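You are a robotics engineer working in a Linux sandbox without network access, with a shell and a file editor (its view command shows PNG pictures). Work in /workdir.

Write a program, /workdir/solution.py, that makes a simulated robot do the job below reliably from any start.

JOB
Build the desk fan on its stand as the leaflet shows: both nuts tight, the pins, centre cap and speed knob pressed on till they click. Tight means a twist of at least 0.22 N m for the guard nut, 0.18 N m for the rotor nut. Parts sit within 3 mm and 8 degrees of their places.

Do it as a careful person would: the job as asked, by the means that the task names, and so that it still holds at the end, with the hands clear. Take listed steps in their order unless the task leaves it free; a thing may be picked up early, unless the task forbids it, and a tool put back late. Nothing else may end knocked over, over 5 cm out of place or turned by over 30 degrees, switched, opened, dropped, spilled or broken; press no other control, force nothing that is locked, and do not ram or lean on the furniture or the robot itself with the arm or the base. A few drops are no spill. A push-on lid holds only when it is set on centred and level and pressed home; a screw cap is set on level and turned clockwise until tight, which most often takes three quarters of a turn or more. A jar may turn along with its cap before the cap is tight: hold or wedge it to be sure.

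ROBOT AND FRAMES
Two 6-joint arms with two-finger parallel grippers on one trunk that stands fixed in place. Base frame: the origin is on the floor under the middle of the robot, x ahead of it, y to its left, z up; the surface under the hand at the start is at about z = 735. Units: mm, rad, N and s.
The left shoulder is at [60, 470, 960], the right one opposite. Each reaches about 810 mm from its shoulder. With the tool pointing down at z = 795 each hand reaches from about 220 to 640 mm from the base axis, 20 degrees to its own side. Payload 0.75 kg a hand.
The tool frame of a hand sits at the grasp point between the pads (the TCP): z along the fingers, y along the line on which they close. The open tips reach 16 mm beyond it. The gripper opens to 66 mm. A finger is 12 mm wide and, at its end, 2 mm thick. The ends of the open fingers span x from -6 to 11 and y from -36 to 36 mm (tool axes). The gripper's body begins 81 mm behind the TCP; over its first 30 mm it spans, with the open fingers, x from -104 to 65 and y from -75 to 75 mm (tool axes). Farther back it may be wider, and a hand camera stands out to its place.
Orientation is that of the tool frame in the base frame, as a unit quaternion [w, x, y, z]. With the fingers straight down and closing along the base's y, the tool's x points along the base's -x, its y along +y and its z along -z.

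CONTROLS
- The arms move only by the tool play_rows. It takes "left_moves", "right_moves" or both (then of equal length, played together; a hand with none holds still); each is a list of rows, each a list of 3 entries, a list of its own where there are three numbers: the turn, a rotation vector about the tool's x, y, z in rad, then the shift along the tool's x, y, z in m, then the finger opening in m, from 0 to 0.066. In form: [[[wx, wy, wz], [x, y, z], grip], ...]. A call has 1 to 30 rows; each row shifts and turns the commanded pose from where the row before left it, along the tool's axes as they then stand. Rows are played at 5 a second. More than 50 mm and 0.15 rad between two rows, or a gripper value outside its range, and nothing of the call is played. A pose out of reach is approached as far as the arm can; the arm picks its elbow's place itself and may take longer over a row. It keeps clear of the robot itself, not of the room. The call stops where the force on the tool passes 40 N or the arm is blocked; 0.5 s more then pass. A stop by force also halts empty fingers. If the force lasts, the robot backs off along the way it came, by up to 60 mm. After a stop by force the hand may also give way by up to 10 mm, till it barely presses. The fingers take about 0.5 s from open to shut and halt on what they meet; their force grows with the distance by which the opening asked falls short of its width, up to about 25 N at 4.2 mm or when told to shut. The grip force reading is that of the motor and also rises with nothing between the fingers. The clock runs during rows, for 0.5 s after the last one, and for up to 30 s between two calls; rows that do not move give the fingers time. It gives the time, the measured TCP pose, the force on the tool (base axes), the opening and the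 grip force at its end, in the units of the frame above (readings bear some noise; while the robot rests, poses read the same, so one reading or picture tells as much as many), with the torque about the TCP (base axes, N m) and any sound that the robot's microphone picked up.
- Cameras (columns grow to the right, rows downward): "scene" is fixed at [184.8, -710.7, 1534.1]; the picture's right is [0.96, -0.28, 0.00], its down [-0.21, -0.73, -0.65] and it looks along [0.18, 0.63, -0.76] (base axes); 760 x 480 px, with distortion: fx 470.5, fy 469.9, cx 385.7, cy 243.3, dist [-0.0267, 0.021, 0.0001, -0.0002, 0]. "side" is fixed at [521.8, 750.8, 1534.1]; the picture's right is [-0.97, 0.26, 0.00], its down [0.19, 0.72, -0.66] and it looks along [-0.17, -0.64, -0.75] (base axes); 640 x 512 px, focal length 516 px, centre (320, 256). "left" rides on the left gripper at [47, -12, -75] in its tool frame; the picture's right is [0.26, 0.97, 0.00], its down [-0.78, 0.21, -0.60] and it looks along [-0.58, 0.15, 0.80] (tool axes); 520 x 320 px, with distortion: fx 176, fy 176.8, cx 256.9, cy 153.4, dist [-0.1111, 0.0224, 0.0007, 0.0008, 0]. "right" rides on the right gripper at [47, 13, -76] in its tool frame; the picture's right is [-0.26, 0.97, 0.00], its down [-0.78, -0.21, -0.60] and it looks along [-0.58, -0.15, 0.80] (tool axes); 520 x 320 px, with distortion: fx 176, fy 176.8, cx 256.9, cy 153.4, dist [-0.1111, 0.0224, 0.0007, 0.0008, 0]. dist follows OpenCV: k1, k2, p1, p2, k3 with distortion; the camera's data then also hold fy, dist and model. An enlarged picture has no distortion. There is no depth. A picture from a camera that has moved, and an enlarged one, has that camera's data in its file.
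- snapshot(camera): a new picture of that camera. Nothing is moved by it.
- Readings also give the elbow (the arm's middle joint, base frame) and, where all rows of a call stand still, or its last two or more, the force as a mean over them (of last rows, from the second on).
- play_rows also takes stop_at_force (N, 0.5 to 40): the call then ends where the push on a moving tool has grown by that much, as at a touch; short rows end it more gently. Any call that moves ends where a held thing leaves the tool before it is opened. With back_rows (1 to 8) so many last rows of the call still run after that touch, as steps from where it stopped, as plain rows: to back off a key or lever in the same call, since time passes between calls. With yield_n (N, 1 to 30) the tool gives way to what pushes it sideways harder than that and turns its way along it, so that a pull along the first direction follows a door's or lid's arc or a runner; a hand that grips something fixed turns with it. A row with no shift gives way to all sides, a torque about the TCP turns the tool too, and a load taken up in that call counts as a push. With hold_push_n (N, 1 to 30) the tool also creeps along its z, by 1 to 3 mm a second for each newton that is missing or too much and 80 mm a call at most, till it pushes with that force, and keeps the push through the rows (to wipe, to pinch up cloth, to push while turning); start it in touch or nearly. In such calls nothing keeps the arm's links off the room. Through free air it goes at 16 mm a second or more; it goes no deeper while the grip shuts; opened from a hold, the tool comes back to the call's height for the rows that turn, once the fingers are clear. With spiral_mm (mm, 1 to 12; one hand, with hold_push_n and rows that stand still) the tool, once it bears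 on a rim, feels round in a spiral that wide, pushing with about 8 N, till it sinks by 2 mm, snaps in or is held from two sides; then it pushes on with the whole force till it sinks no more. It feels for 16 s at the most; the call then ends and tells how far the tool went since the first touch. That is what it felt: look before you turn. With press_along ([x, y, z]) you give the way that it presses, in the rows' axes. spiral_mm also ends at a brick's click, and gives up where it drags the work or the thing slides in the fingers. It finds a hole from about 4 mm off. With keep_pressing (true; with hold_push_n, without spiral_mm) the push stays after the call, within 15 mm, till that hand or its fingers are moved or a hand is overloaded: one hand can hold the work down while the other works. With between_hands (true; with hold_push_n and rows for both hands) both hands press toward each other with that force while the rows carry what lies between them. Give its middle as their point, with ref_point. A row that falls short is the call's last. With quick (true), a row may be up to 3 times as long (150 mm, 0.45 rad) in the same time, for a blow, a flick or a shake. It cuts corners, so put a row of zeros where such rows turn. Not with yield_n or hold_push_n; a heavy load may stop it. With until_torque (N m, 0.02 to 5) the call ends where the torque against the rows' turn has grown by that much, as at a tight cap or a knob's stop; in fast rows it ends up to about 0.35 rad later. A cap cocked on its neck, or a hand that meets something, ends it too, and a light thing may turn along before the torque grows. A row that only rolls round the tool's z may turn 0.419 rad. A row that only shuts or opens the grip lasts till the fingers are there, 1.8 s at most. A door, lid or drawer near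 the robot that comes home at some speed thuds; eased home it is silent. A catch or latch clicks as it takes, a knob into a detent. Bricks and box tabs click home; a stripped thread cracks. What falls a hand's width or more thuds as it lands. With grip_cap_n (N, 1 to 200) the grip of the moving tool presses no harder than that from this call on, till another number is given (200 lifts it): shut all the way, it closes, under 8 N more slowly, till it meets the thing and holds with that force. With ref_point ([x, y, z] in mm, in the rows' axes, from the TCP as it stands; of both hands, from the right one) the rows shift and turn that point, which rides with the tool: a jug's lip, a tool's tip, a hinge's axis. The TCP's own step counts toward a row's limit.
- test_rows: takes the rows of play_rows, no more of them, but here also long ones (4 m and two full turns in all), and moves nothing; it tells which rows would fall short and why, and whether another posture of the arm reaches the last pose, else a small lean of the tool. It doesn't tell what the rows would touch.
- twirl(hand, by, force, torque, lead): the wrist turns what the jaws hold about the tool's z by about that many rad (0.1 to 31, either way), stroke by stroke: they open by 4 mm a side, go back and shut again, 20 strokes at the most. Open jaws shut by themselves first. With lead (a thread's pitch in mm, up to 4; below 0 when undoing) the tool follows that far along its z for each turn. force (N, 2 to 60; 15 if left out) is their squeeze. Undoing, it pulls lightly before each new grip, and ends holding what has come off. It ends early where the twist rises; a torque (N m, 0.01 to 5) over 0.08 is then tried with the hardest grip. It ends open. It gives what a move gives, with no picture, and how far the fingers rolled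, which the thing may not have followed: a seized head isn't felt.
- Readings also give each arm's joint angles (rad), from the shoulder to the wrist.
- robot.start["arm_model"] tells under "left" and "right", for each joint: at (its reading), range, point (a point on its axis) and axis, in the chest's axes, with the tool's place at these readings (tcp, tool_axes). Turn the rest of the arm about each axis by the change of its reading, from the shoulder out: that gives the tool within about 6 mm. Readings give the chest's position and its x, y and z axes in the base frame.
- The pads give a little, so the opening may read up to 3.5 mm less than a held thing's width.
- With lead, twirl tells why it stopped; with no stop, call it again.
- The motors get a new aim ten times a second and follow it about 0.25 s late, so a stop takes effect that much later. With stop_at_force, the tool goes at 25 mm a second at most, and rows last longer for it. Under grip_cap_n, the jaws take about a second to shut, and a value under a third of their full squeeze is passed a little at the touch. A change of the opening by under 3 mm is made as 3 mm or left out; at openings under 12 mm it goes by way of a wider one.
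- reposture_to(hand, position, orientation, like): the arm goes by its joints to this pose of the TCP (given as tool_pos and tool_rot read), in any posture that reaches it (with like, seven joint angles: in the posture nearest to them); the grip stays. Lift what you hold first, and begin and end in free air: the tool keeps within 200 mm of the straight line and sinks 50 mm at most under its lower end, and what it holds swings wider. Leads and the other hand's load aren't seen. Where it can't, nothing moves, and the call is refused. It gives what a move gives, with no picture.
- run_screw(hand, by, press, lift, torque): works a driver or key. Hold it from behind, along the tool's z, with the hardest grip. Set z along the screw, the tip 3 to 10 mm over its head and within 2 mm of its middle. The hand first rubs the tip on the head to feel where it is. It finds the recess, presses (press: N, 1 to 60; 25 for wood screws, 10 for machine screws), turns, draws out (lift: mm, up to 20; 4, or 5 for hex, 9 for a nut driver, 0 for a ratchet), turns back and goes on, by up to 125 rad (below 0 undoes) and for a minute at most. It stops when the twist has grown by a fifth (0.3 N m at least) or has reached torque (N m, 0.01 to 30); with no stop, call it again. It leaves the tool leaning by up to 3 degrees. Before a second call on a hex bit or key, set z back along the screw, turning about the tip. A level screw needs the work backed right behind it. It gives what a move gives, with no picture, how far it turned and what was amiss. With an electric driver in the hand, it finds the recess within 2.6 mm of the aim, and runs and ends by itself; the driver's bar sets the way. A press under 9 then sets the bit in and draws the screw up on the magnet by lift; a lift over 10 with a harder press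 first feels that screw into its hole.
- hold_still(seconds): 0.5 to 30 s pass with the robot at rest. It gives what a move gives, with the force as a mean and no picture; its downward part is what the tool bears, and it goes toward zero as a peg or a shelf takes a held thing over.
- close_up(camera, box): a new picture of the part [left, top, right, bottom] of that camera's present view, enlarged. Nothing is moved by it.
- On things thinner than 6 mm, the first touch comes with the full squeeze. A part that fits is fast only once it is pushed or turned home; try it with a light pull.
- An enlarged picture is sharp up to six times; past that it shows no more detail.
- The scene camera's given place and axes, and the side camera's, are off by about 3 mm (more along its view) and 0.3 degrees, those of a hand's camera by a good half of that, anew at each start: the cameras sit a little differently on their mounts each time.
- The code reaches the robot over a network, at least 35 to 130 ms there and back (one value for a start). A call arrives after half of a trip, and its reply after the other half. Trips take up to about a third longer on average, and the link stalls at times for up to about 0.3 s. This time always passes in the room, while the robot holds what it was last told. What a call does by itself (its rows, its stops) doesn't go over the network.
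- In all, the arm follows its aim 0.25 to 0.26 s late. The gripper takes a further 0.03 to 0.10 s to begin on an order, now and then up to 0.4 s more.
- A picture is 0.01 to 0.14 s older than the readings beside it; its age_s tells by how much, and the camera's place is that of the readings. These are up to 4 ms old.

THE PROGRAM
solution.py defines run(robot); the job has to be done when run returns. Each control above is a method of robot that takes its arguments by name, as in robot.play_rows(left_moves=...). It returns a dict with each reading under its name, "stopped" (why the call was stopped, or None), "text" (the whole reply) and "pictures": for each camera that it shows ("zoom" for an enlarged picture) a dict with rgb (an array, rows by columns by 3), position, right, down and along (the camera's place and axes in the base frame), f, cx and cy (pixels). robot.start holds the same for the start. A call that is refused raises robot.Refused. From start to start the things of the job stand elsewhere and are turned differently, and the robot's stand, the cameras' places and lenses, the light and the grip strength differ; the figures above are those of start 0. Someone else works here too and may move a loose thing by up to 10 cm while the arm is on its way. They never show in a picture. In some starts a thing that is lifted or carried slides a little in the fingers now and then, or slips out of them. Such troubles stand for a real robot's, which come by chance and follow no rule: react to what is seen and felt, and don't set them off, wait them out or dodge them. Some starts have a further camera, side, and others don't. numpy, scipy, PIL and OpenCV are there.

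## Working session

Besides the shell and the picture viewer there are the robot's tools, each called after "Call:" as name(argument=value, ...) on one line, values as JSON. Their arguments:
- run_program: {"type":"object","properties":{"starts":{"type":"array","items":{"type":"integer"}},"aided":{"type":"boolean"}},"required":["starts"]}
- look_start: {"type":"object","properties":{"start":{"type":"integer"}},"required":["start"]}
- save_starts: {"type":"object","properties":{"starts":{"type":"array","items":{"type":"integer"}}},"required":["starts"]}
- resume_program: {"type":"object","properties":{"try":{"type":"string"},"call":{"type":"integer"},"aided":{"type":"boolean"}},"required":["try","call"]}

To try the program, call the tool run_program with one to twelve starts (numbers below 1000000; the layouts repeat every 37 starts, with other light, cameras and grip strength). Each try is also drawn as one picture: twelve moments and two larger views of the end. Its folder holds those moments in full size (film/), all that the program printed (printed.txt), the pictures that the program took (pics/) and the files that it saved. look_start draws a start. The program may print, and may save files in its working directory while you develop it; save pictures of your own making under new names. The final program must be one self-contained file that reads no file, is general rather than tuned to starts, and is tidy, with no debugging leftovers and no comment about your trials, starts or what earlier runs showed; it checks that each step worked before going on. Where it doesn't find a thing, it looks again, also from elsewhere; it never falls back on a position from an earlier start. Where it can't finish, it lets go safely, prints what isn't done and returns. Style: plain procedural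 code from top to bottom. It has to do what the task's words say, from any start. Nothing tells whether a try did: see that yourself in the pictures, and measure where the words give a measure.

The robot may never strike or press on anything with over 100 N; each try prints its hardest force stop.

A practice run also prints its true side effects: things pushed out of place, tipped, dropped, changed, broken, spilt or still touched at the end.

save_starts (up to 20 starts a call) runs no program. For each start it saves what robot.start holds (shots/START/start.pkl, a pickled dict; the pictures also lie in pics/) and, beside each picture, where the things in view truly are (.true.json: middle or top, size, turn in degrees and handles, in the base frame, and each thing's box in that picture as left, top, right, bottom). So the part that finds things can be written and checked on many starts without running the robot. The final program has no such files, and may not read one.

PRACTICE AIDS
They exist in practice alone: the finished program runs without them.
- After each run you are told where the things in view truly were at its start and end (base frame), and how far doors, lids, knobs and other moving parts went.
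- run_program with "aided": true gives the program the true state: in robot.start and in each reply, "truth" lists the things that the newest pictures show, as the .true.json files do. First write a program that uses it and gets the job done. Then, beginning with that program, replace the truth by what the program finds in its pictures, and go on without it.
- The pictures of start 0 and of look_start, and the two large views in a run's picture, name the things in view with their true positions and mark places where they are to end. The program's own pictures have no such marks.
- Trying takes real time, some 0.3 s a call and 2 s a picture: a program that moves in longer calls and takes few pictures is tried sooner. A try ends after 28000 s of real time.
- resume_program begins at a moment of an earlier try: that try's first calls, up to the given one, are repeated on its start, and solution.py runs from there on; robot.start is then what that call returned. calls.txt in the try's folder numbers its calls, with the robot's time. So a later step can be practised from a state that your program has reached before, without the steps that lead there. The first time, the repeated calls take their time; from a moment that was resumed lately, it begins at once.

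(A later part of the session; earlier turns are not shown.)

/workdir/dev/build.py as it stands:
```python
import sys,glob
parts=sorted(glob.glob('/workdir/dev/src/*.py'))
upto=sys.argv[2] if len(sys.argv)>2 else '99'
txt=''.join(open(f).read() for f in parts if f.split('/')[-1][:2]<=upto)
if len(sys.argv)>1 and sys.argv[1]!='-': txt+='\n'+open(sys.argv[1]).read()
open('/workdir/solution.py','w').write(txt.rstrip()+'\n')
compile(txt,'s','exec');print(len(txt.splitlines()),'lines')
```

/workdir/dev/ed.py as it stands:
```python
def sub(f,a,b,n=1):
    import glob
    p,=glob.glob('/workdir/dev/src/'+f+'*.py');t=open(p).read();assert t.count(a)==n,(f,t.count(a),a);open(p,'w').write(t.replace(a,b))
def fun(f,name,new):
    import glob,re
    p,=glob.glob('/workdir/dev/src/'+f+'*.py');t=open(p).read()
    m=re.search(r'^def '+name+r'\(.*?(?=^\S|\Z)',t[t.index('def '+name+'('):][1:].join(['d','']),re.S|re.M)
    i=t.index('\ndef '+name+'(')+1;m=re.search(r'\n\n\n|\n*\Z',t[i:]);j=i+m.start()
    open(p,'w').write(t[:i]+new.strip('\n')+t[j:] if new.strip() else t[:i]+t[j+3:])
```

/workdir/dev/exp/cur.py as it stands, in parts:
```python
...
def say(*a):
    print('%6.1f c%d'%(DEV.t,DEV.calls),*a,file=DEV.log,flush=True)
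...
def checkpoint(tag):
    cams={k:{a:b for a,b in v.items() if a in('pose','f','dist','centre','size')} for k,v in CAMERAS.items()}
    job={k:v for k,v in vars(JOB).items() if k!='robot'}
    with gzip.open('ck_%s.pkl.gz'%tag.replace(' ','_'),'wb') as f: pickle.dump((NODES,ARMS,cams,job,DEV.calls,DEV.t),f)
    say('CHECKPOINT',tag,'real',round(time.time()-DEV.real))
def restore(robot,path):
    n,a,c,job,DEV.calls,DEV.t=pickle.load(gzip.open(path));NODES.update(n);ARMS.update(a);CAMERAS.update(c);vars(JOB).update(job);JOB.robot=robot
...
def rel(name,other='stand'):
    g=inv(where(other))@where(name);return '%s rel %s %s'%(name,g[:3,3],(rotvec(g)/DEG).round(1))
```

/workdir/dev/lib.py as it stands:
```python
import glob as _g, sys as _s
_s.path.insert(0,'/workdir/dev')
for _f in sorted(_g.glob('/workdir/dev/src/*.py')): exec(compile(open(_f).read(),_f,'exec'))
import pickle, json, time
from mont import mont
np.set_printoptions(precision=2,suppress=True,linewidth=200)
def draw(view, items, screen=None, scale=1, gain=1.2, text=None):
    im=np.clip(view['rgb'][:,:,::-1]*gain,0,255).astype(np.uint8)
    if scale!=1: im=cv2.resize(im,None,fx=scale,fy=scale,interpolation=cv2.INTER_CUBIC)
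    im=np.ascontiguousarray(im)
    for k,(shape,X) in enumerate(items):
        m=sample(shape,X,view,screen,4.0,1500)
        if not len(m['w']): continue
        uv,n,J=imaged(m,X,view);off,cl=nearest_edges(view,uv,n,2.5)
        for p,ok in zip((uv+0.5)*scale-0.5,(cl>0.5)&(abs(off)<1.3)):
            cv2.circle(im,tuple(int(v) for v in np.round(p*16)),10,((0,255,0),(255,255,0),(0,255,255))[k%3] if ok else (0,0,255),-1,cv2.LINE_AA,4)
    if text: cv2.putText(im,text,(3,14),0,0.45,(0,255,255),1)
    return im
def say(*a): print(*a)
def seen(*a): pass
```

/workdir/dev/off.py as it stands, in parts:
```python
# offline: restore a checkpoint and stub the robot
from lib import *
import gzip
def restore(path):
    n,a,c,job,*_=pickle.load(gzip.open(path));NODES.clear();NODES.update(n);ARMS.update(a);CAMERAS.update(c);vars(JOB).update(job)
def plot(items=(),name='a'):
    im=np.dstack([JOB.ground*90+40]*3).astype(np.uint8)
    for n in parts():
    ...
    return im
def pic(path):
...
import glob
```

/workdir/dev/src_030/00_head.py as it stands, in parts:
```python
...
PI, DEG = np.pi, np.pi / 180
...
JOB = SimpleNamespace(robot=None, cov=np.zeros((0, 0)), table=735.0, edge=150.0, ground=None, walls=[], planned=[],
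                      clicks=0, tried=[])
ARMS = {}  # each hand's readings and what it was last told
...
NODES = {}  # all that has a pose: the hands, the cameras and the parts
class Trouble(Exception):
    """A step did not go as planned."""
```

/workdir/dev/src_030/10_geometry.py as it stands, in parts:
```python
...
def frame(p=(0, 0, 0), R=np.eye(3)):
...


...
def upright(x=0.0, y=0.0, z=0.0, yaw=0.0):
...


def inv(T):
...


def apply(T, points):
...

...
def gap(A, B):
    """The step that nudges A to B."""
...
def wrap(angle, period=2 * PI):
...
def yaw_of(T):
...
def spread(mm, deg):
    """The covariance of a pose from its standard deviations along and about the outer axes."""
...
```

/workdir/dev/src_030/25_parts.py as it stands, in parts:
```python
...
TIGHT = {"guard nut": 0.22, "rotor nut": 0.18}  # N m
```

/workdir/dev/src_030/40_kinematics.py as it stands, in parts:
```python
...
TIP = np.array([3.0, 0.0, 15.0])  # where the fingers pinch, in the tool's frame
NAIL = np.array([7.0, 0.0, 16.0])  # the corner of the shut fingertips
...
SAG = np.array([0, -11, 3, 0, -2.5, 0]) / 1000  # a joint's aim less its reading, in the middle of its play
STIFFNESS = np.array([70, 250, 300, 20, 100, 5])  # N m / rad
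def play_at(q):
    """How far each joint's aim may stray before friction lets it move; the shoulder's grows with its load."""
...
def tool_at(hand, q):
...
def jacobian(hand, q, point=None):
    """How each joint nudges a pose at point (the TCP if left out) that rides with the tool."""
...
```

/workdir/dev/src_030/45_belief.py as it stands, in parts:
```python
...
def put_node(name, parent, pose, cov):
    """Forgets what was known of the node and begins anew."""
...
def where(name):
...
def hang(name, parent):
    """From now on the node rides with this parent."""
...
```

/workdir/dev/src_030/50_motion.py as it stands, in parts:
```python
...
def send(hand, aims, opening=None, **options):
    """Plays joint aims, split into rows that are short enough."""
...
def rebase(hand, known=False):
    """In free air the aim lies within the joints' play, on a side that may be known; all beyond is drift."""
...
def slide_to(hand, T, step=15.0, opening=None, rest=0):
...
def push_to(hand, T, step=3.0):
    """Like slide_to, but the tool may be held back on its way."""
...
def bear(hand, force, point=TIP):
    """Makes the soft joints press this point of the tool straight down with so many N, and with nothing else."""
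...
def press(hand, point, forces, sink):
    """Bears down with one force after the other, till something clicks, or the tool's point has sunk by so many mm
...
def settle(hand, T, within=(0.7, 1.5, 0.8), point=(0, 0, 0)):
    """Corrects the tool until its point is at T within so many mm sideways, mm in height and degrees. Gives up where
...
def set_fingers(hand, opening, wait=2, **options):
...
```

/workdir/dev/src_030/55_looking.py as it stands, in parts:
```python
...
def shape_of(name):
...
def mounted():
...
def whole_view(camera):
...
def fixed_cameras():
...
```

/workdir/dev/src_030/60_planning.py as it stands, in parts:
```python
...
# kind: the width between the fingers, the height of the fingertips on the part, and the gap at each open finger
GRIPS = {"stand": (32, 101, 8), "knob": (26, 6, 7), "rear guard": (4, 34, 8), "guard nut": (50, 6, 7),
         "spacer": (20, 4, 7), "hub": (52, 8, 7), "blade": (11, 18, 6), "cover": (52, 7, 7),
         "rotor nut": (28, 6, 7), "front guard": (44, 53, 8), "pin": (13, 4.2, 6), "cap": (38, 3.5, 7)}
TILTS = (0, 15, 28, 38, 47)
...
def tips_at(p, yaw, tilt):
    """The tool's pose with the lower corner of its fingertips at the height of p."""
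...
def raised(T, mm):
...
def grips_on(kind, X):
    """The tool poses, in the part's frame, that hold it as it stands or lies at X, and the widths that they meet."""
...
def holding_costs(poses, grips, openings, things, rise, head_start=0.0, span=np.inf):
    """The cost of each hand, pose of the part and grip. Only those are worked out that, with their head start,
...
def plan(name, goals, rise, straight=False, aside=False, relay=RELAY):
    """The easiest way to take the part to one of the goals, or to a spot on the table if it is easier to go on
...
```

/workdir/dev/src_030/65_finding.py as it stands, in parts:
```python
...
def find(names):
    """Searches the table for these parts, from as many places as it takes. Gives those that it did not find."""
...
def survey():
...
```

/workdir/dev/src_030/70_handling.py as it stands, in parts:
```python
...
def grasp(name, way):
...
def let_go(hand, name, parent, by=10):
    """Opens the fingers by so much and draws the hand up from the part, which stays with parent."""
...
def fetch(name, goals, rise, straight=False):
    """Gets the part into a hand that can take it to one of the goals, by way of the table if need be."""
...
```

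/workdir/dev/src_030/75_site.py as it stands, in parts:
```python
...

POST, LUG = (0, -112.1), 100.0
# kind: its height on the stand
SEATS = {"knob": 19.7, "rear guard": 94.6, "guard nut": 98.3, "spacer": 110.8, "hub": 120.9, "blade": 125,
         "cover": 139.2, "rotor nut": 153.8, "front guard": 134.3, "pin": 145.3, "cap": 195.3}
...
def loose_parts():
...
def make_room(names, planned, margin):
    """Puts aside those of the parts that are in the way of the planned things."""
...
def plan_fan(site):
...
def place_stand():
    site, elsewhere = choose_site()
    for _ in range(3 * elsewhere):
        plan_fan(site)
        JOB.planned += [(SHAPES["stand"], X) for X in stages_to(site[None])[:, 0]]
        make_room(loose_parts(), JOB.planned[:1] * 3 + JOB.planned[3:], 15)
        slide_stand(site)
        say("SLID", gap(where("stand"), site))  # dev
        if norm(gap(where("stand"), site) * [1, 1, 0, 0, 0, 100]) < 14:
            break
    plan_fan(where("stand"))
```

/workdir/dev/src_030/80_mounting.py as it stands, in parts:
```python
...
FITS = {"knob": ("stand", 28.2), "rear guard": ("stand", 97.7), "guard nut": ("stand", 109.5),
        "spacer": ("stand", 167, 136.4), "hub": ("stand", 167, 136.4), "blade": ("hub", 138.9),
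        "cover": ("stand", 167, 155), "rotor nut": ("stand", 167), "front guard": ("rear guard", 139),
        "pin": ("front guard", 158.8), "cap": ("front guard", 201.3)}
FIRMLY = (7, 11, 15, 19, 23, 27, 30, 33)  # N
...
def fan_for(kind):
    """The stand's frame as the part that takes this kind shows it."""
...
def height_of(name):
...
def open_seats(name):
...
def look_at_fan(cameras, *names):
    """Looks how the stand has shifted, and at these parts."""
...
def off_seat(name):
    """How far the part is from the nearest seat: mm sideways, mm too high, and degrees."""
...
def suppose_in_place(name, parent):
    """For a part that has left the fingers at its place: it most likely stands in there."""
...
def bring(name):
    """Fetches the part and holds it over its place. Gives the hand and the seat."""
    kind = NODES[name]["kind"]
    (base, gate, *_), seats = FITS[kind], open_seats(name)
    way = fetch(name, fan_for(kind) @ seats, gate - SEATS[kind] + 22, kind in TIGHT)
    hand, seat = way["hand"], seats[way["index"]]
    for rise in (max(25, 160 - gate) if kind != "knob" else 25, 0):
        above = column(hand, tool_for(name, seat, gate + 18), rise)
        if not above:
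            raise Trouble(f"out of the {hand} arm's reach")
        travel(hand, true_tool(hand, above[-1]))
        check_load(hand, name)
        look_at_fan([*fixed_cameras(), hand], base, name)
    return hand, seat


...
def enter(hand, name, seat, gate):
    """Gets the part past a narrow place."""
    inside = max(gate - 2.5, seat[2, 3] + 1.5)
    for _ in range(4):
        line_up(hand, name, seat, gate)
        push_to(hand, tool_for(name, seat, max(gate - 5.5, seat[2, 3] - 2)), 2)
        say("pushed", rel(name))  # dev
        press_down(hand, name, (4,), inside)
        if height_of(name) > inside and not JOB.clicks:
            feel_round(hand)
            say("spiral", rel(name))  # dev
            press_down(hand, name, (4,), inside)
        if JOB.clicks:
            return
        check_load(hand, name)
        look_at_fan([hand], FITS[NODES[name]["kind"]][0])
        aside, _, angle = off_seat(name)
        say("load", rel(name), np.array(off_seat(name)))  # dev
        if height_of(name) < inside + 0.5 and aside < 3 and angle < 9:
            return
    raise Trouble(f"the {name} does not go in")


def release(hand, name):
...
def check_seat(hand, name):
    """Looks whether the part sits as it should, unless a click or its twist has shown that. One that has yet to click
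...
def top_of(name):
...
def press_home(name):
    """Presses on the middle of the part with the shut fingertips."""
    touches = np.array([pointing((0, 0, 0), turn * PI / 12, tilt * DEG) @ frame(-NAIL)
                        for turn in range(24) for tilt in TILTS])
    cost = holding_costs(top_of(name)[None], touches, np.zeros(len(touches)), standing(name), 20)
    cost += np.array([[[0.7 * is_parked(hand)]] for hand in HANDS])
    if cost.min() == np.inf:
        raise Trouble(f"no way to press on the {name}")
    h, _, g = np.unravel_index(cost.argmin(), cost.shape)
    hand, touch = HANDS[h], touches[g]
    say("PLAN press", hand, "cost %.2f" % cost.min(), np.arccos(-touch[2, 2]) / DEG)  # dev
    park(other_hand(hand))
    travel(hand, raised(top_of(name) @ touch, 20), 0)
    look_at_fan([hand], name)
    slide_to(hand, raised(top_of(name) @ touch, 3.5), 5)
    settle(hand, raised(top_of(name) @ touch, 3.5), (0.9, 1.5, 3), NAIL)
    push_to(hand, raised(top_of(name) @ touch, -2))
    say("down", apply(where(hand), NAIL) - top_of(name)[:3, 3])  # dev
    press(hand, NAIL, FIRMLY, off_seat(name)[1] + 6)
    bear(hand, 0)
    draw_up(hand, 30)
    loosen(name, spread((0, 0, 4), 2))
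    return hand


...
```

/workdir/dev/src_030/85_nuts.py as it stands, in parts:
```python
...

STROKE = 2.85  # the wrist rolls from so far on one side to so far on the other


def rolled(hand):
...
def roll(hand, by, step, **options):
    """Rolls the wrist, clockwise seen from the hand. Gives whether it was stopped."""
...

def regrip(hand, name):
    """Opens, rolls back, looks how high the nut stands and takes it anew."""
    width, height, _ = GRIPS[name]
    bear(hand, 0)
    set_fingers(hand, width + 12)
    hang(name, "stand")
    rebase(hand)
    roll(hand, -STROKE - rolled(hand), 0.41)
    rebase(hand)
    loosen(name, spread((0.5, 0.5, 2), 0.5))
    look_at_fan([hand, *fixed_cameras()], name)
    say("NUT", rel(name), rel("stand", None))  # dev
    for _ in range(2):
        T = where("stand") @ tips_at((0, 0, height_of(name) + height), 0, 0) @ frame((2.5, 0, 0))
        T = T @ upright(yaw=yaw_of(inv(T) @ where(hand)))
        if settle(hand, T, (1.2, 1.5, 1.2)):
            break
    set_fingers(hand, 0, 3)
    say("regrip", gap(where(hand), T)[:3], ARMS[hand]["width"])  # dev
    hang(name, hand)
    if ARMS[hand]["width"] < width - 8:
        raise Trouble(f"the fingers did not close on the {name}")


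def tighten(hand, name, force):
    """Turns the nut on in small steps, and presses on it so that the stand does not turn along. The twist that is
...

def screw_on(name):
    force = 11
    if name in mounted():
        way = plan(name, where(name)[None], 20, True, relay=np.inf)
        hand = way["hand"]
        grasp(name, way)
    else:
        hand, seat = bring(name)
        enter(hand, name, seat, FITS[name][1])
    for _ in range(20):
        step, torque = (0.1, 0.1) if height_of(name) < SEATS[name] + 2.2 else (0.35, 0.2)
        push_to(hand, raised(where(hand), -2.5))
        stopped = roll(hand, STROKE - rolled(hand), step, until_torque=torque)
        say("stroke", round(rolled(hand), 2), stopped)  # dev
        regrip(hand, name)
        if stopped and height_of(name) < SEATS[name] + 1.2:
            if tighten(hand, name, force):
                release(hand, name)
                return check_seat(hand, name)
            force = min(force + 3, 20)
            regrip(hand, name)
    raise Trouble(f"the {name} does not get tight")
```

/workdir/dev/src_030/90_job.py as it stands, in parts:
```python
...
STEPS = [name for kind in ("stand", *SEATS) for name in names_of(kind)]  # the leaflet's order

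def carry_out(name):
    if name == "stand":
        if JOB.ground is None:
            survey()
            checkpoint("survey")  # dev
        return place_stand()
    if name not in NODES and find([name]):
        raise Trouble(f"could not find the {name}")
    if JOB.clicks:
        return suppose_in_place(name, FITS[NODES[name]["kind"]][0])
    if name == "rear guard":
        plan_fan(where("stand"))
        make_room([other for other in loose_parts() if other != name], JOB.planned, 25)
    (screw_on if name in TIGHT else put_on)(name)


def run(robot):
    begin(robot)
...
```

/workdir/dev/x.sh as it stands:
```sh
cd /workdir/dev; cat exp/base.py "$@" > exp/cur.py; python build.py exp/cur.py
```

```bash
cd /workdir && grep -E "CHECKPOINT (cover|rotor|guard nut)" runs/031_start{13,15,8,80}/log.txt; cat > dev/exp/r2.py <<'E'
def yaws():
    v=whole_view('scene');r=JOB.robot.close_up(camera='scene',box=[0,0,760,480])
    return {t['name']:t['yaw'] for t in r['truth'] if t['name'] in('rotor nut','fan stand','rotor hub','hub cover')}
def main(robot):
    restore(robot,'/workdir/runs/031_start13/ck_rotor_nut.pkl.gz');name='rotor nut';hand='left'
    def still(n=4):
        r=send(hand,[ARMS[hand]['aim']]*n);return r
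    for by in (0.3,-0.3,0.3,-0.3,0.03,0.03,0.03,-0.09):
        roll(hand,by,0.1 if abs(by)>0.05 else 0.015);a=-ARMS[hand]['twist'];b=[]
        for k in range(3): r=still();b.append(round(-ARMS[hand]['twist'],2))
        say('free',by,round(a,2),b)
    say(r['text'])
    way = plan(name, where(name)[None], 20, True, relay=np.inf);hand=way['hand'];grasp(name,way)
    say(yaws(),rolled(hand));bear(hand,14,(0,0,TIP[2]))
    for k in range(45):
        roll(hand,0.03,0.015);a=-ARMS[hand]['twist'];still()
        say('twist',round(a,2),round(-ARMS[hand]['twist'],2),'roll %.1f'%(rolled(hand)/DEG),'w',ARMS[hand]['width'],'h %.1f'%height_of(name),list(yaws().values()))
        if a>0.9: break
    release(hand,name);say(yaws())
E
dev/x.sh exp/r2.py
```

```text
runs/031_start13/log.txt: 437.4 c452 CHECKPOINT guard nut real 814
runs/031_start13/log.txt: 787.9 c938 CHECKPOINT cover real 1503
runs/031_start13/log.txt: 970.1 c1127 CHECKPOINT rotor nut real 2013
runs/031_start15/log.txt: 469.4 c451 CHECKPOINT guard nut real 835
runs/031_start15/log.txt: 855.4 c958 CHECKPOINT cover real 1563
runs/031_start15/log.txt:1063.2 c1162 CHECKPOINT rotor nut real 2103
runs/031_start8/log.txt: 454.0 c431 CHECKPOINT guard nut real 816
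runs/031_start8/log.txt: 851.2 c942 CHECKPOINT cover real 1585
runs/031_start8/log.txt:1071.9 c1147 CHECKPOINT rotor nut real 2197
runs/031_start80/log.txt: 452.9 c492 CHECKPOINT guard nut real 874
runs/031_start80/log.txt: 791.0 c985 CHECKPOINT cover real 1600
runs/031_start80/log.txt:1011.5 c1236 CHECKPOINT rotor nut real 2251
2294 lines
```

Call:
resume_program(try="031_start13", call=1127, aided=true)

```text
start 13: the program ran to its end; ended at 1156 s after 179 calls; force stops 0; side effects: none; picture: runs/032_start13/film.png
truly, at the start (base frame, mm): fan stand middle [358.0, 96.0, 818.0], turned 87.0 degrees; rear guard middle [538.0, 321.0, 757.0], turned -102.0 degrees; brass spacer middle [498.0, -29.0, 740.0], turned -123.0 degrees; rotor hub middle [345.0, 282.0, 744.0], turned -91.0 degrees; fan blade middle [342.0, -193.0, 748.0], turned 2.0 degrees; fan blade middle [626.0, 114.0, 748.0], turned -40.0 degrees; fan blade middle [623.0, 26.0, 748.0], turned -11.0 degrees; fan blade middle [535.0, 103.0, 748.0], turned 125.0 degrees; hub cover middle [499.0, 492.0, 742.0], turned 29.0 degrees; front guard middle [528.0, -160.0, 768.0], turned -93.0 degrees; guard nut middle [362.0, 497.0, 741.0], turned -154.0 degrees; rotor nut middle [282.0, 585.0, 745.0], turned 39.0 degrees; guard pin middle [338.0, -75.0, 742.0], turned -160.0 degrees; guard pin middle [281.0, -96.0, 742.0], turned 105.0 degrees; guard pin middle [400.0, -19.0, 742.0], turned 93.0 degrees; guard pin middle [558.0, -335.0, 742.0], turned 126.0 degrees
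truly, at the end (base frame, mm): fan stand middle [352.0, 99.0, 818.0], turned 85.0 degrees; rear guard middle [316.0, 101.0, 852.0], turned 175.0 degrees; brass spacer middle [317.0, 103.0, 851.0], turned -92.0 degrees; rotor hub middle [317.0, 102.0, 865.0], turned 168.0 degrees; fan blade middle [273.0, 115.0, 873.0], turned 170.0 degrees; fan blade middle [304.0, 58.0, 873.0], turned -100.0 degrees; fan blade middle [360.0, 87.0, 873.0], turned -14.0 degrees; fan blade middle [330.0, 146.0, 873.0], turned 80.0 degrees; hub cover middle [316.0, 102.0, 881.0], turned -37.0 degrees; front guard middle [528.0, -160.0, 768.0], turned -93.0 degrees; guard nut middle [317.0, 102.0, 839.0], turned 153.0 degrees; rotor nut middle [317.0, 102.0, 899.0], turned -72.0 degrees; guard pin middle [338.0, -75.0, 742.0], turned -160.0 degrees; guard pin middle [281.0, -96.0, 742.0], turned 105.0 degrees; guard pin middle [396.0, -36.0, 742.0], turned -171.0 degrees; guard pin middle [558.0, -335.0, 742.0], turned 126.0 degrees
```

```bash
cd /workdir; grep -v "  see" runs/032_start13/log.txt | cut -c1-150 | head -90
```

```text
 978.4 c1131 free 0.3 0.02 [np.float64(0.01), np.float64(-0.0), np.float64(0.02)]
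 984.0 c1135 free -0.3 0.01 [np.float64(-0.02), np.float64(-0.02), np.float64(-0.01)]
 989.8 c1139 free 0.3 -0.04 [np.float64(-0.0), np.float64(-0.0), np.float64(-0.01)]
 995.4 c1143 free -0.3 -0.02 [np.float64(-0.03), np.float64(-0.0), np.float64(-0.03)]
1001.0 c1147 free 0.03 0.0 [np.float64(0.01), np.float64(-0.01), np.float64(-0.0)]
1006.5 c1151 free 0.03 0.01 [np.float64(0.02), np.float64(-0.01), np.float64(-0.01)]
1011.9 c1155 free 0.03 -0.02 [np.float64(-0.0), np.float64(-0.0), np.float64(0.01)]
1017.0 c1159 free -0.09 -0.05 [np.float64(-0.04), np.float64(-0.03), np.float64(-0.03)]
1017.0 c1159 time: 1017.0
left_tool_pos: [322.4, 107.6, 953.3]
left_tool_rot: [-0.022, 0.742, -0.67, 0.006]
left_force: [-0.4, -0.8, -0.7]
left_mean force: [-0.24, 0.2, -0.92]
left_torque: [0.04, -0.01, -0.03]
left_grip_width: 35.4
left_gripper_force: 0.1
left_joint angles: [0.963, 0.337, 0.0, 1.471, -0.045, 1.332, 2.646]
left_elbow: [148.9, 342.0, 1223.0]
right_tool_pos: [55.3, -243.6, 997.0]
right_tool_rot: [0.002, 0.727, -0.686, -0.014]
right_force: [0.9, 0.1, 0.2]
right_mean force: [-0.1, -0.11, 0.07]
right_torque: [0.01, 0.0, 0.0]
right_grip_width: 20.4
right_gripper_force: 0.0
right_joint angles: [1.573, -0.428, 0.0, 2.204, 0.021, 1.351, -0.061]
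right_elbow: [60.0, -540.1, 1258.0]
left joints allow a turn about the tool's z of: [5.585, -0.349]
chest position: [0.0, -0.2, 960.0]
chest axes: [[1.0, 0.0, 0.0], [0.0, 1.0, 0.0], [0.0, 0.0, 1.0]]
1026.5 c1165 grip rotor nut 26.7 [-0.33  0.05  0.19]
1026.5 c1166 {'fan stand': 85.0, 'rotor hub': 170.0, 'hub cover': -36.0, 'rotor nut': -56.0} -0.07049377260873134
1030.7 c1170 twist 0.22 0.18 roll -3.0 w 26.7 h 153.3 [85.0, 169.0, -36.0, -56.0]
1033.4 c1173 twist 0.24 0.23 roll -2.2 w 26.7 h 152.6 [85.0, 169.0, -36.0, -57.0]
1036.2 c1176 twist 0.27 0.25 roll -0.3 w 26.7 h 151.7 [85.0, 169.0, -36.0, -57.0]
1038.9 c1179 twist 0.28 0.22 roll 1.5 w 27.0 h 151.2 [85.0, 169.0, -36.0, -57.0]
1041.6 c1182 twist 0.25 0.23 roll 3.1 w 27.0 h 150.6 [85.0, 169.0, -36.0, -57.0]
1044.4 c1185 twist 0.24 0.22 roll 5.0 w 27.0 h 150.0 [85.0, 169.0, -36.0, -57.0]
1047.2 c1188 twist 0.26 0.25 roll 6.5 w 27.0 h 149.4 [85.0, 169.0, -36.0, -57.0]
1049.9 c1191 twist 0.26 0.18 roll 8.4 w 27.0 h 148.9 [85.0, 169.0, -36.0, -57.0]
1052.7 c1194 twist 0.16 0.19 roll 10.2 w 27.0 h 148.9 [85.0, 169.0, -36.0, -58.0]
1055.4 c1197 twist 0.27 0.25 roll 11.6 w 26.7 h 148.8 [85.0, 168.0, -37.0, -59.0]
1058.2 c1200 twist 0.35 0.31 roll 13.0 w 26.7 h 148.8 [85.0, 168.0, -38.0, -59.0]
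1060.9 c1203 twist 0.23 0.23 roll 15.5 w 26.7 h 148.8 [85.0, 168.0, -37.0, -60.0]
1063.7 c1206 twist 0.12 0.13 roll 17.7 w 26.1 h 148.8 [85.0, 169.0, -37.0, -59.0]
1066.4 c1209 twist 0.1 0.12 roll 19.6 w 25.8 h 148.4 [85.0, 169.0, -36.0, -58.0]
1069.1 c1212 twist 0.28 0.27 roll 20.3 w 25.8 h 148.4 [85.0, 169.0, -36.0, -58.0]
1071.9 c1215 twist 0.35 0.31 roll 21.5 w 25.8 h 148.4 [85.0, 168.0, -37.0, -59.0]
1074.6 c1218 twist 0.44 0.35 roll 23.0 w 25.8 h 148.4 [85.0, 167.0, -38.0, -60.0]
1077.3 c1221 twist 0.31 0.29 roll 25.4 w 25.2 h 148.6 [85.0, 167.0, -38.0, -60.0]
1080.0 c1224 twist 0.44 0.45 roll 26.4 w 25.2 h 148.7 [85.0, 166.0, -39.0, -61.0]
1082.8 c1227 twist 0.49 0.45 roll 27.7 w 25.2 h 148.6 [85.0, 166.0, -39.0, -61.0]
1085.5 c1230 twist 0.54 0.55 roll 29.2 w 25.2 h 148.6 [85.0, 165.0, -40.0, -62.0]
1088.3 c1233 twist 0.56 0.53 roll 30.4 w 24.9 h 148.6 [85.0, 165.0, -40.0, -62.0]
1091.0 c1236 twist 0.62 0.59 roll 32.2 w 24.9 h 148.7 [85.0, 165.0, -40.0, -63.0]
1093.8 c1239 twist 0.64 0.62 roll 33.3 w 24.9 h 148.7 [85.0, 164.0, -41.0, -63.0]
1096.5 c1242 twist 0.64 0.64 roll 34.8 w 24.9 h 148.8 [85.0, 164.0, -41.0, -64.0]
1099.2 c1245 twist 0.7 0.65 roll 36.5 w 24.9 h 148.7 [85.0, 164.0, -41.0, -65.0]
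1102.0 c1248 twist 0.7 0.71 roll 37.9 w 24.9 h 148.5 [85.0, 164.0, -42.0, -65.0]
1104.8 c1251 twist 0.8 0.75 roll 39.5 w 24.9 h 148.5 [85.0, 163.0, -42.0, -66.0]
1107.5 c1254 twist 0.76 0.77 roll 41.1 w 24.9 h 148.6 [85.0, 163.0, -42.0, -67.0]
1110.2 c1257 twist 0.69 0.69 roll 43.3 w 24.9 h 148.5 [85.0, 164.0, -42.0, -68.0]
1112.9 c1260 twist 0.7 0.71 roll 45.0 w 24.9 h 148.5 [85.0, 164.0, -42.0, -68.0]
1115.7 c1263 twist 0.73 0.69 roll 46.7 w 24.9 h 148.5 [85.0, 164.0, -42.0, -69.0]
1118.5 c1266 twist 0.7 0.7 roll 48.3 w 24.9 h 148.6 [85.0, 164.0, -42.0, -70.0]
1121.3 c1269 twist 0.76 0.69 roll 50.2 w 25.2 h 148.6 [85.0, 163.0, -42.0, -71.0]
1124.0 c1272 twist 0.78 0.7 roll 51.4 w 25.2 h 148.6 [85.0, 163.0, -42.0, -72.0]
1126.8 c1275 twist 0.72 0.66 roll 53.5 w 25.2 h 148.6 [85.0, 163.0, -42.0, -73.0]
1129.5 c1278 twist 0.56 0.52 roll 56.1 w 24.9 h 148.8 [85.0, 164.0, -42.0, -73.0]
1132.3 c1281 twist 0.68 0.67 roll 57.2 w 24.9 h 148.8 [85.0, 164.0, -42.0, -74.0]
1135.0 c1284 twist 0.74 0.67 roll 58.9 w 24.9 h 148.8 [85.0, 163.0, -42.0, -75.0]
1137.7 c1287 twist 0.77 0.57 roll 61.0 w 24.6 h 148.5 [85.0, 163.0, -42.0, -75.0]
1140.5 c1290 twist 0.62 0.64 roll 62.4 w 24.6 h 148.5 [85.0, 164.0, -42.0, -75.0]
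1143.2 c1293 twist 0.7 0.64 roll 64.3 w 24.3 h 148.6 [85.0, 164.0, -42.0, -76.0]
1145.9 c1296 twist 0.54 0.53 roll 66.4 w 24.0 h 148.5 [85.0, 164.0, -41.0, -76.0]
1148.7 c1299 twist 0.63 0.59 roll 67.6 w 24.0 h 148.5 [85.0, 164.0, -41.0, -76.0]
1151.4 c1302 twist 0.74 0.71 roll 68.9 w 23.7 h 148.7 [85.0, 163.0, -42.0, -77.0]
1155.8 c1306 {'fan stand': 85.0, 'rotor hub': 168.0, 'hub cover': -37.0, 'rotor nut': -72.0}
1155.8 c1306 end; real 1940
```

```bash
cd /workdir && for d in runs/031_start*; do echo -n "$(basename $d | cut -c10-) "; awk '/===== guard nut/{s=98.3;printf "G:"} /===== rotor nut/{s=153.8;printf "\n   R:"} / stroke /{if($5=="True") printf " |"} / twist /{printf " %d/%.0f",$4*100,s-$5}' $d/log.txt; echo; done
```

```text
11 G: | -6/2 -2/2 -2/3 -9/4 0/5 11/5 17/5 19/5 28/5 35/5 35/5 40/5
   R: | 9/-0 8/-0 7/0 8/0 8/0 10/0 15/0 14/0 18/0 19/0 15/0 19/0 7/2 20/2 22/2 21/2 23/2 21/2 24/2 25/2 | 26/0 28/1 31/1 33/1 33/1 37/1
13 G: | 16/0 27/0 28/0 40/0
   R: | 13/2 21/2 16/2 21/2 27/2 24/2 28/2 35/2
15 G: | 8/1 11/1 10/1 16/2 13/2 1/2 33/2 42/2
   R: | 19/0 24/0 19/0 21/0 24/0 27/0 24/0 31/0 33/0 34/0
16 G: | 31/3 36/4 45/4
   R: | 11/0 7/0 17/0 15/0 18/0 22/0 19/0 16/0 25/0 26/0 23/0 25/0 22/1 26/1 26/1 17/1 16/2 17/2 7/2 14/3 | 14/-0 20/-0 20/-0 22/0 25/0 24/-0 26/0 30/0 27/0 33/0 35/0
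47 G: | -4/0 4/1 23/1 27/1 33/1 48/1
   R: | 5/1 1/1 14/2 18/2 18/2 17/2 21/2 24/2 22/2 24/2 28/2 30/2 27/2 23/2 31/2 30/2 36/2
49 G: | 33/3 39/3
   R: | 17/0 19/0 18/0 26/0 23/1 14/1 13/2 12/2 15/3 8/3 8/4 0/4 -16/5 -1/5 3/5 18/5 19/5 31/5 34/5 30/5 | 21/0 18/0 28/1 35/1
51 G: | 19/1 33/1 38/1 43/0
   R: | 13/0 22/0 24/0 28/0 27/0 24/0 30/0 33/0 39/0
54 G: | 11/0 -9/2 0/3 1/4 15/4 5/5 11/5 23/5 33/5 47/5
   R: | 12/0 14/0 6/1 10/1 17/1 -1/1 6/2 14/2 17/2 17/2 24/2 21/2 24/2 22/2 28/2 33/2 28/2 31/2 34/2
78 G: | 23/0 28/0 37/0 45/0
   R: | 12/0 15/0 14/0 13/0 16/0 15/0 17/0 18/0 17/0 19/0 21/0 17/0 22/0 22/0 21/0 21/0 23/0 24/0 28/0 31/0 | 7/2 9/3 5/4 -9/5 1/6 1/6 7/6 7/6 16/6 12/6 21/6 20/6 27/6 37/6
79 G: | 17/1 26/1 33/1 40/1
   R: | 14/1 10/1 8/1 12/1 13/1 11/1 -8/2 13/2 23/2 20/2 19/2 21/2 24/2 27/2 26/2 26/2 25/2 28/3 28/3 25/3 | 19/0 30/0 28/0 34/0 35/0
8 G: | 17/0 21/0 37/-0 38/0 47/0
   R: | 18/1 22/1 22/1 22/1 26/1 28/1 31/1 26/1 30/1 28/1 32/1 37/1
80 G: | -12/1 11/2 23/2 27/2 31/2 32/2 42/2
   R: | 13/0 15/0 13/0 14/1 11/1 16/1 12/2 9/2 10/2 -1/2 0/3 3/3 11/3 13/3 18/3 23/4 30/4 22/4 26/4 30/4 | 25/1 34/1 34/1 30/2 36/2
```

```bash
cd /workdir
grep -B12 -A3 "passed its limit" runs/031_start54/log.txt | cut -c1-150 | head -22; echo; grep -B8 -A4 "passed its limit" runs/031_start47/log.txt | cut -c1-150; echo;  grep -B14 "rear guard is not in the hand" runs/031_start47/log.txt | cut -c1-150; RUN=031 dev/S 49 "===== blade 1" 12;  RUN=031 dev/S 49 "===== pin 4" 12
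```

```text
1189.6 c1335   see 752 scene front guard m0.88 n668 s3  [-0.2 -0.6  0.3] [ 0.  -0.1 -0.1]
1189.6 c1336   see 753 side front guard m0.89 n644 s1  [-0.2 -0.  -0.1] [ 0.  -0.  -0.1]
1189.6 c1337   see 754 right front guard m0.79 n608 s8  [ 0.1 -0.4 -1.8] [-0. -0.  0.]
1189.6 c1338   see 755 right pin 1 m0.85 n53 s3  [ 0.5  0.6 -7.2] [-0.7  2.9 -2.4]
1189.6 c1339   see 756 scene pin 1 m0.00 n0 s0 BAD [0. 0. 0.] [0. 0. 0.]
1189.6 c1340   see 757 side pin 1 m0.89 n46 s4  [-1.1  3.4 -1.9] [-1.2 -1.  -0.5]
1189.6 c1340 DONE pin 1 rel [ 71.54 -71.56 145.15] [  0.5   1.8 118.6] [ 1.09 -0.35  1.51] [True, False, True]
1189.6 c1340 CHECKPOINT pin 1 real 2560
1189.6 c1340 ===== pin 2
1189.6 c1340 PLAN pin 2 right cost 12.01 False [ 376. -264.  741.] tilt [18. 18.]
1222.7 c1342   see 758 right pin 2 m0.95 n95 s2  [0.1 0.7 1.6] [ 4.2 -6.   0.2]
1224.5 c1344   see 759 right pin 2 m0.90 n96 s1  [-0.2  0.2  0.4] [-2.8  4.1 -0. ]
1227.6 c1347   < play_rows stopped in row 1 (right hand): the force on the tool passed its limit at 45 N (the readings are from after the stop); the c
1227.6 c1347 TROUBLE the right arm was stopped: stopped in row 1 (right hand): the force on the tool passed its limit at 45 N (the readings are from a
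1237.6 c1354   see 760 scene stand m0.77 n265 s0  [ 0.4  1.1 -1.5] [ 0.  -0.   0.1]
1237.6 c1355   see 761 side stand m0.79 n248 s1  [-0.6  1.4 -1.4] [-0.   0.1 -0.1]
1237.6 c1356   see 762 scene front guard m0.86 n648 s3  [-0.2 -0.7  0.4] [ 0.  -0.1 -0.1]

  63.4 c75   see 029 right hub m0.96 n467 s0  [-0.   0.   0.1] [-0.  -0.1 -0. ]
  71.6 c82   see 030 right hub m0.97 n369 s1  [0.1 0.6 0.8] [ 0.2 -0.1  0. ]
  71.6 c82 ASIDE blade 4 right cost 2.55 [ 573. -227.  735.]
  73.7 c84   see 031 right blade 4 m0.90 n254 s1  [ 0.3 -1.4  0.7] [ 0.2 -0.2 -0.1]
  75.3 c86   see 032 right blade 4 m0.92 n236 s2  [ 0.1 -0.3  0.6] [ 0.2  0.3 -0.1]
  79.9 c90 grip blade 4 5.7 [-0.07 -0.4   0.34]
  81.5 c92   see 033 right blade 4 m0.81 n186 s0  [-0.1  0.4 -0.2] [-0.2 -0.5 -0.1]
  86.1 c94   see 034 right blade 4 m0.83 n196 s1  [-0.  -0.   0.4] [-0.3  0.5  0.1]
  91.8 c99   < play_rows stopped in row 1 (right hand): the force on the tool passed its limit at 40 N (the readings are from after the stop); the com
  93.0 c101   see 035 right blade 4 m0.95 n250 s4  [1.3 1.2 1.7] [-0.4  0.  -0.1]
  93.0 c101 ASIDE blade 2 right cost 4.07 [ 598. -151.  735.]
  99.7 c103   see 036 right blade 2 m0.80 n195 s0  [ 0.  -2.   0.2] [-0.  -0.2  0.5]
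 101.3 c105   see 037 right blade 2 m0.84 n200 s2  [0.3 0.1 0.8] [ 0.2 -0.2  0. ]

 326.6 c282   see 114 scene stand m0.83 n537 s1  [ 0.1 -0.4  0.2] [-0.1 -0.1 -0.1]
 326.6 c283   see 115 side stand m0.80 n608 s1  [-0.7  1.2 -1.8] [ 0.1 -0.   0. ]
 326.6 c284   see 116 left stand m0.70 n352 s2  [0.6 0.2 0.4] [-0.   0.1  0.2]
 326.6 c285   see 117 scene rear guard m0.95 n729 s3  [-0.4 -0.6 -0.3] [ 0.2  0.  -0.1]
 326.6 c286   see 118 side rear guard m0.93 n725 s1  [ 0.1 -0.1 -0. ] [ 0.1 -0.  -0.1]
 326.6 c287   see 119 left rear guard m0.91 n671 s1  [-0.   0.2  0. ] [ 0. -0.  0.]
 330.4 c289   see 120 left rear guard m0.91 n606 s0  [-0.   0.1 -0. ] [ 0.  0. -0.]
 330.4 c290   see 121 left stand m0.74 n409 s0  [-0.5 -0.5 -0.2] [-0.   0.1 -0.1]
 336.0 c296 lined up False rear guard rel [ 0.8  -1.87 95.86] [   0.3   -0.7 -179.8]
 337.4 c297 pushed rear guard rel [-0.13  1.64 98.44] [  0.2  -0.5 180. ]
 338.4 c298 bear 4 [-5.8 12.4  0.4] [-3.3   3.32 -2.3 ]
 344.2 c299   < play_rows stopped in row 5 (left hand): it sank and bears again, or is held from two sides; the commanded pose is now the measured one
 344.2 c299 spiral rear guard rel [-3.22 -3.64 75.58] [ -3.9   0.8 179.3]
 344.2 c300   see 122 left rear guard m0.53 n389 s10 BAD [0.9 0.7 4.3] [-2.  -3.8 -2.9]
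 344.2 c300 TROUBLE the rear guard is not in the hand as it should be
===== blade 1
PLAN blade 1 right cost 1.35 True [289. -56. 860.] tilt [28. 28.]
grip blade 1 10.1 [-1.13 -0.28  0.54]
lined up False blade 1 rel [  0.17 -17.15 140.89] [ -0.   -0.2 -89.9]
pushed blade 1 rel [ -0.65 -18.64 135.97] [ -0.4  -0.3 -90. ]
load blade 1 rel [ -1.04 -18.65 136.18] [ -0.5  -0.3 -90. ] [ 2.08 11.27  0.46]
down blade 1 rel [ -1.88 -21.57 135.64] [ -1.8  -0.8 -89.9]
bear 3 [-0.8 -1.2  9.8] [-0.18 -0.22  0.01]
bear 7 [-2.1 -0.9 13.4] [-0.28 -0.5  -0.21]
DONE blade 1 rel [ -0.48 -16.46 132.23] [  3.7   4.6 -89.8] [0.38 7.41 5.25] [True, True, True]
TROUBLE the blade 1 does not sit right
GONE [] MISSING []
===== pin 4
PLAN pin 4 right cost 15.40 False [276. 160. 741.] tilt [28. 28.]
grip pin 4 0.0 [-0.52 -0.17  0.61]
TROUBLE the fingers did not close on the pin 4
GONE ['pin 4'] MISSING []
PLAN pin 4 right cost 10.73 False [300. 134. 741.] tilt [18. 18.] SEARCH pin 4 right 0.7959495714732322 71.0 [-0.28  0.13 -0.48  0.    0.    0.01]
grip pin 4 11.3 [ 0.37 -0.38  1.16]
PLAN pin 4 left cost 4.66 True [363. -26. 880.] tilt [18. 73.]
grip pin 4 11.3 [-0.91  0.4   0.22]
lined up False pin 4 rel [-71.57 -70.13 163.89] [ 0.1 -0.5 59.6]
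pushed pin 4 rel [-72.57 -69.15 155.47] [ 0.4  0.2 60.1]
load pin 4 rel [-72.55 -70.11 155.39] [ 0.7  0.2 60.3] [ 0.75 10.12  0.76]
```

```bash
cd /workdir/dev && export OMP_NUM_THREADS=1 && cat > /tmp/a.py <<'E'
import sys;sys.path.insert(0,'/workdir/dev')
from off import *
import warnings;warnings.simplefilter('ignore')
restore('/workdir/runs/031_start80/ck_pin_3.pkl.gz')
name='pin 4'
grips,widths=grips_on('pin',where(name))
askew=np.arcsin(np.minimum(abs(grips[:,2,1]),1));barred=np.where(askew>0.1,np.inf,0)
seats=open_seats(name);X0=where('stand')
print(sorted(set(zip(widths[barred==0],np.round(np.arccos(-grips[barred==0,2,2])/DEG)))))
for lift,op in ((0,8),(4,8),(4,6)):
  print('lift',lift,'open',op)
  for x,y in ((300,20),(393,71),(400,0),(380,230)):
    row=[]
    for a in range(-180,180,20):
        g=(fan_for('pin')@seats[0])[:3,3]-where('stand')[:3,3]
        NODES['stand']['pose']=upright(x,y,735,yaw_of(where('stand'))+a*DEG-np.arctan2(g[1],g[0]))
        goals=raised(fan_for('pin')@seats,lift)
        others=[(shape_of(n),where(n)) for n in ('front guard','rear guard','stand')]
        p=holding_costs(goals,grips,widths+op,others,35.5-lift,barred,0)+barred
        row.append('%4.1f'%p.min())
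    print((x,y),' '.join(row),flush=True)
E
time python /tmp/a.py
```

```text
[(np.float64(13.0), np.float64(45.0)), (np.float64(13.0), np.float64(54.0)), (np.float64(13.0), np.float64(62.0)), (np.float64(13.0), np.float64(72.0)), (np.float64(13.0), np.float64(81.0)), (np.float64(13.0), np.float64(90.0)), (np.float64(13.0), np.float64(99.0)), (np.float64(13.0), np.float64(108.0)), (np.float64(13.0), np.float64(118.0)), (np.float64(13.0), np.float64(126.0)), (np.float64(13.0), np.float64(135.0))]
lift 0 open 8
(300, 20)  1.4  1.4  1.4  1.7  1.4  1.4  1.4  1.4  1.6  6.2  1.4  1.4  1.4  1.4  1.4  1.8  1.4  1.4
(393, 71)  1.4  1.4  1.4  1.9  1.4  1.4  1.4  2.5  inf  inf  3.3  1.4  1.4  1.4  1.4  1.5  1.4  1.4
(400, 0)  1.4  1.4  1.4  1.6  1.4  1.4  1.4  1.5  7.1  inf  7.0  1.5  1.4  1.4  1.4  1.5  1.4  1.4
(380, 230)  1.3  1.3  1.3  1.3  1.3  1.5  3.2  inf  8.0  2.9  1.3  1.3  1.3  1.3  1.3  1.3  1.5  1.3
lift 4 open 8
(300, 20)  1.3  1.3  1.4  1.4  1.4  1.4  1.4  1.4  1.4  1.7  1.4  1.4  1.3  1.3  1.4  1.4  1.4  1.3
(393, 71)  1.3  1.4  1.4  1.4  1.4  1.4  1.4  1.4  3.0  2.8  1.4  1.4  1.4  1.3  1.4  1.4  1.4  1.4
(400, 0)  1.4  1.4  1.4  1.4  1.4  1.4  1.4  1.4  2.3  4.9  2.2  1.4  1.4  1.4  1.4  1.4  1.4  1.4
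(380, 230)  1.3  1.3  1.3  1.3  1.3  1.3  2.1  3.3  2.7  1.4  1.3  1.3  1.3  1.3  1.3  1.3  1.4  1.3
lift 4 open 6
(300, 20)  1.3  1.3  1.4  1.4  1.4  1.4  1.4  1.4  1.4  1.5  1.4  1.4  1.3  1.3  1.4  1.4  1.4  1.3
(393, 71)  1.3  1.4  1.4  1.4  1.4  1.4  1.4  1.4  2.8  2.7  1.4  1.4  1.4  1.3  1.4  1.4  1.4  1.4
(400, 0)  1.4  1.4  1.4  1.4  1.4  1.4  1.4  1.4  1.9  3.3  1.8  1.4  1.4  1.4  1.4  1.4  1.4  1.4
(380, 230)  1.3  1.3  1.3  1.3  1.3  1.3  1.9  2.7  2.4  1.4  1.3  1.3  1.3  1.3  1.3  1.3  1.3  1.3
real	0m18.084s
user	0m17.740s
sys	0m0.125s
```

```bash
cd /workdir/dev && cat ed.py && cat > /tmp/e.py <<'E'
import sys;sys.path.insert(0,'/workdir/dev')
from ed import *
sub('60','"guard nut": (50, 6, 7)','"guard nut": (50, 7.5, 7)')
sub('60','"rotor nut": (28, 6, 7)','"rotor nut": (28, 7.5, 7)')
sub('85','''STROKE = 2.85  # the wrist rolls from so far on one side to so far on the other
''','''STROKE = 2.85  # the wrist rolls from so far on one side to so far on the other
STEADYING = {"guard nut": 11, "rotor nut": 7}  # N; the harder the press on a nut, the sooner the fingers slip round it
''')
fun('85','regrip','''def regrip(hand, name):
    """Lets go, rolls back above the nut, looks how high it stands and takes it anew."""
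    width, height, clearance = GRIPS[name]
    on_shaft = upright(z=max(height_of(name), SEATS[name]))
    bear(hand, 0)
    let_go(hand, name, "stand", 12 * (ARMS[hand]["width"] > 5))  # fingers that have lost it stay shut beside it
    put_node(name, "stand", on_shaft, spread((0.3, 0.3, 2), 0.5))
    ARMS[hand]["opening"] = width + 2 * clearance
    roll(hand, -STROKE - rolled(hand), 0.41)
    rebase(hand)
    look_at_fan([hand, *fixed_cameras()], name)
    say("NUT", rel(name), rel("stand", None))  # dev
    T = where("stand") @ tips_at((0, 0, height_of(name) + height), 0, 0) @ frame((2.5, 0, 0))
    T = T @ upright(yaw=yaw_of(inv(T) @ where(hand)))
    slide_to(hand, raised(T, shape_of(name)["edges"][:, 2].max() - height + 4), 8)
    slide_to(hand, T, 5)
    for _ in range(2):
        if settle(hand, T, (1.2, 1.5, 1.2)):
            break
    set_fingers(hand, 0, 3)
    say("regrip", gap(where(hand), T)[:3], ARMS[hand]["width"])  # dev
    hang(name, hand)
    if ARMS[hand]["width"] < width - 8:
        raise Trouble(f"the fingers did not close on the {name}")
''')
fun('85','tighten','''def tighten(hand, name, force, margin):
    """Turns the nut on in small steps, and presses on it so that the stand does not turn along. The twist counts only
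    while the fingertips are clear of what is under the nut."""
    bear(hand, force, (0, 0, TIP[2]))
    twists = [0]
    for _ in range(22):
        roll(hand, 0.03, 0.015)
        twists.append(-ARMS[hand]["twist"])
        say("twist", round(twists[-1], 2), round(apply(inv(where("stand")) @ where(hand), TIP)[2] - SEATS[name], 1))  # dev
        if apply(inv(where("stand")) @ where(hand), TIP)[2] < SEATS[name] + 2.5:
            break
        if min(twists[-2:]) > TIGHT[name] + margin:
            return True
    return False
''')
fun('85','screw_on','''def screw_on(name):
    if name in mounted():
        way = plan(name, where(name)[None], 20, True, relay=np.inf)
        hand = way["hand"]
        if way["cost"] == np.inf:
            raise Trouble(f"no way to take hold of the {name}")
        grasp(name, way)
    else:
        hand, seat = bring(name)
        enter(hand, name, seat, FITS[name][1])
    force, margin = STEADYING[name], 0.12
    for _ in range(24):
        high, stand = height_of(name) - SEATS[name], where("stand")
        if high > 2.2:
            push_to(hand, raised(where(hand), -2.5))
            roll(hand, STROKE - rolled(hand), 0.35, until_torque=0.2)
        elif roll(hand, max(STROKE - 0.7 - rolled(hand), 0), 0.1, until_torque=0.1) and high < 1.5:
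            if tighten(hand, name, force, margin):
                release(hand, name)
                return check_seat(hand, name)
            margin = max(margin - 0.02, 0.06)
        say("stroke", round(high, 1), round(rolled(hand), 2), ARMS[hand]["width"])  # dev
        regrip(hand, name)
        if wrap(yaw_of(where("stand")) - yaw_of(stand)) < -6 * DEG:
            force = min(force + 3, 20)
    raise Trouble(f"the {name} does not get tight")
''')
fun('50','bear','''def bear(hand, force, point=TIP, sideways=(0, 0)):
    """Makes the soft joints press this point of the tool down, and sideways, with so many N and with nothing else."""
    arm = ARMS[hand]
    J = jacobian(hand, arm["q"], apply(tool_at(hand, arm["q"]), point))[:3]
    twist = np.r_[sideways, -force] @ J / 1000 / STIFFNESS
    arm["side"] = np.clip(2 * twist / play_at(arm["q"]), -1, 1)
    aim = arm["q"] + SAG + arm["side"] * play_at(arm["q"]) + twist
    rows = 1 + int(norm(gap(tool_at(hand, arm["aim"]), tool_at(hand, aim))[:3]) / 6)
    return send(hand, [*np.linspace(arm["aim"], aim, rows + 1)[1:], aim])
''')
fun('50','press','''def press(hand, point, forces, sink, over=None):
    """Bears down with one force after the other, till something clicks, or the tool's point has sunk by so many mm
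    or slips aside. The point may be kept over a place."""
    start = apply(where(hand), point)
    for force in forces:
        now = apply(where(hand), point)
        astray = (now - (start if over is None else over))[:2]
        if JOB.clicks or start[2] - now[2] >= sink or norm(astray) > 4:
            break
        if bear(hand, force, point, -1.2 * astray * (over is not None))["stopped"]:
            break
        say("bear", force, ARMS[hand]["force"], apply(where(hand), point) - (start if over is None else over))  # dev
''')
sub('80','''    press(hand, NAIL, FIRMLY, off_seat(name)[1] + 6)
    bear(hand, 0)
''','''    JOB.tried.append((hand, where(hand)))
    press(hand, NAIL, FIRMLY, off_seat(name)[1] + 6, top_of(name)[:3, 3])
    bear(hand, 0)
''')
sub('80','''    way = fetch(name, fan_for(kind) @ seats, gate - SEATS[kind] + 22, kind in TIGHT)
''','''    proud = 4 * (kind == "pin")  # the fingers leave a pin before it is pressed home
    way = fetch(name, raised(fan_for(kind) @ seats, proud), gate - SEATS[kind] - proud + 22, kind in TIGHT)
''')
sub('80','''        if height_of(name) > inside and not JOB.clicks:
''','''        if height_of(name) > inside and not JOB.clicks and name != "rear guard":  # held by its rim, it would tip
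''')
fun('90','carry_out','''def carry_out(name):
    if JOB.ground is None:
        survey()
        checkpoint("survey")  # dev
    if name == "stand" or name in STEPS[:3] and norm(gap(where("stand"), JOB.planned[0][1]) * NEAR) > 35:
        place_stand()
    if name == "stand":
        return
    if name not in NODES and find([name]):
        raise Trouble(f"could not find the {name}")
    if JOB.clicks:
        return suppose_in_place(name, FITS[NODES[name]["kind"]][0])
    if name == "rear guard":
        plan_fan(where("stand"))
        make_room([other for other in loose_parts() if other != name], JOB.planned, 25)
    (screw_on if name in TIGHT else put_on)(name)
''')
sub('75','''POST, LUG = (0, -112.1), 100.0
''','''POST, LUG = (0, -112.1), 100.0
NEAR = np.array([1, 1, 0, 0, 0, 100])  # weighs a turn of the stand against a shift
''')
sub('75','''site) * [1, 1, 0, 0, 0, 100]) < 14''','''site) * NEAR) < 14''')
E
python /tmp/e.py && grep -n "standing(\"stand\")" src/*.py | cut -c1-140
```

```text
def sub(f,a,b,n=1):
    import glob
    p,=glob.glob('/workdir/dev/src/'+f+'*.py');t=open(p).read();assert t.count(a)==n,(f,t.count(a),a);open(p,'w').write(t.replace(a,b))
def fun(f,name,new):
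    import glob,re
    p,=glob.glob('/workdir/dev/src/'+f+'*.py');t=open(p).read()
    m=re.search(r'^def '+name+r'\(.*?(?=^\S|\Z)',t[t.index('def '+name+'('):][1:].join(['d','']),re.S|re.M)
    i=t.index('\ndef '+name+'(')+1;m=re.search(r'\n\n\n|\n*\Z',t[i:]);j=i+m.start()
    open(p,'w').write(t[:i]+new.strip('\n')+t[j:] if new.strip() else t[:i]+t[j+3:])
src/75_site.py:95:    grips, _, _, taking = taking_costs("stand", standing("stand"))
src/75_site.py:133:    grips, widths, openings, taking = taking_costs("stand", standing("stand"))
```

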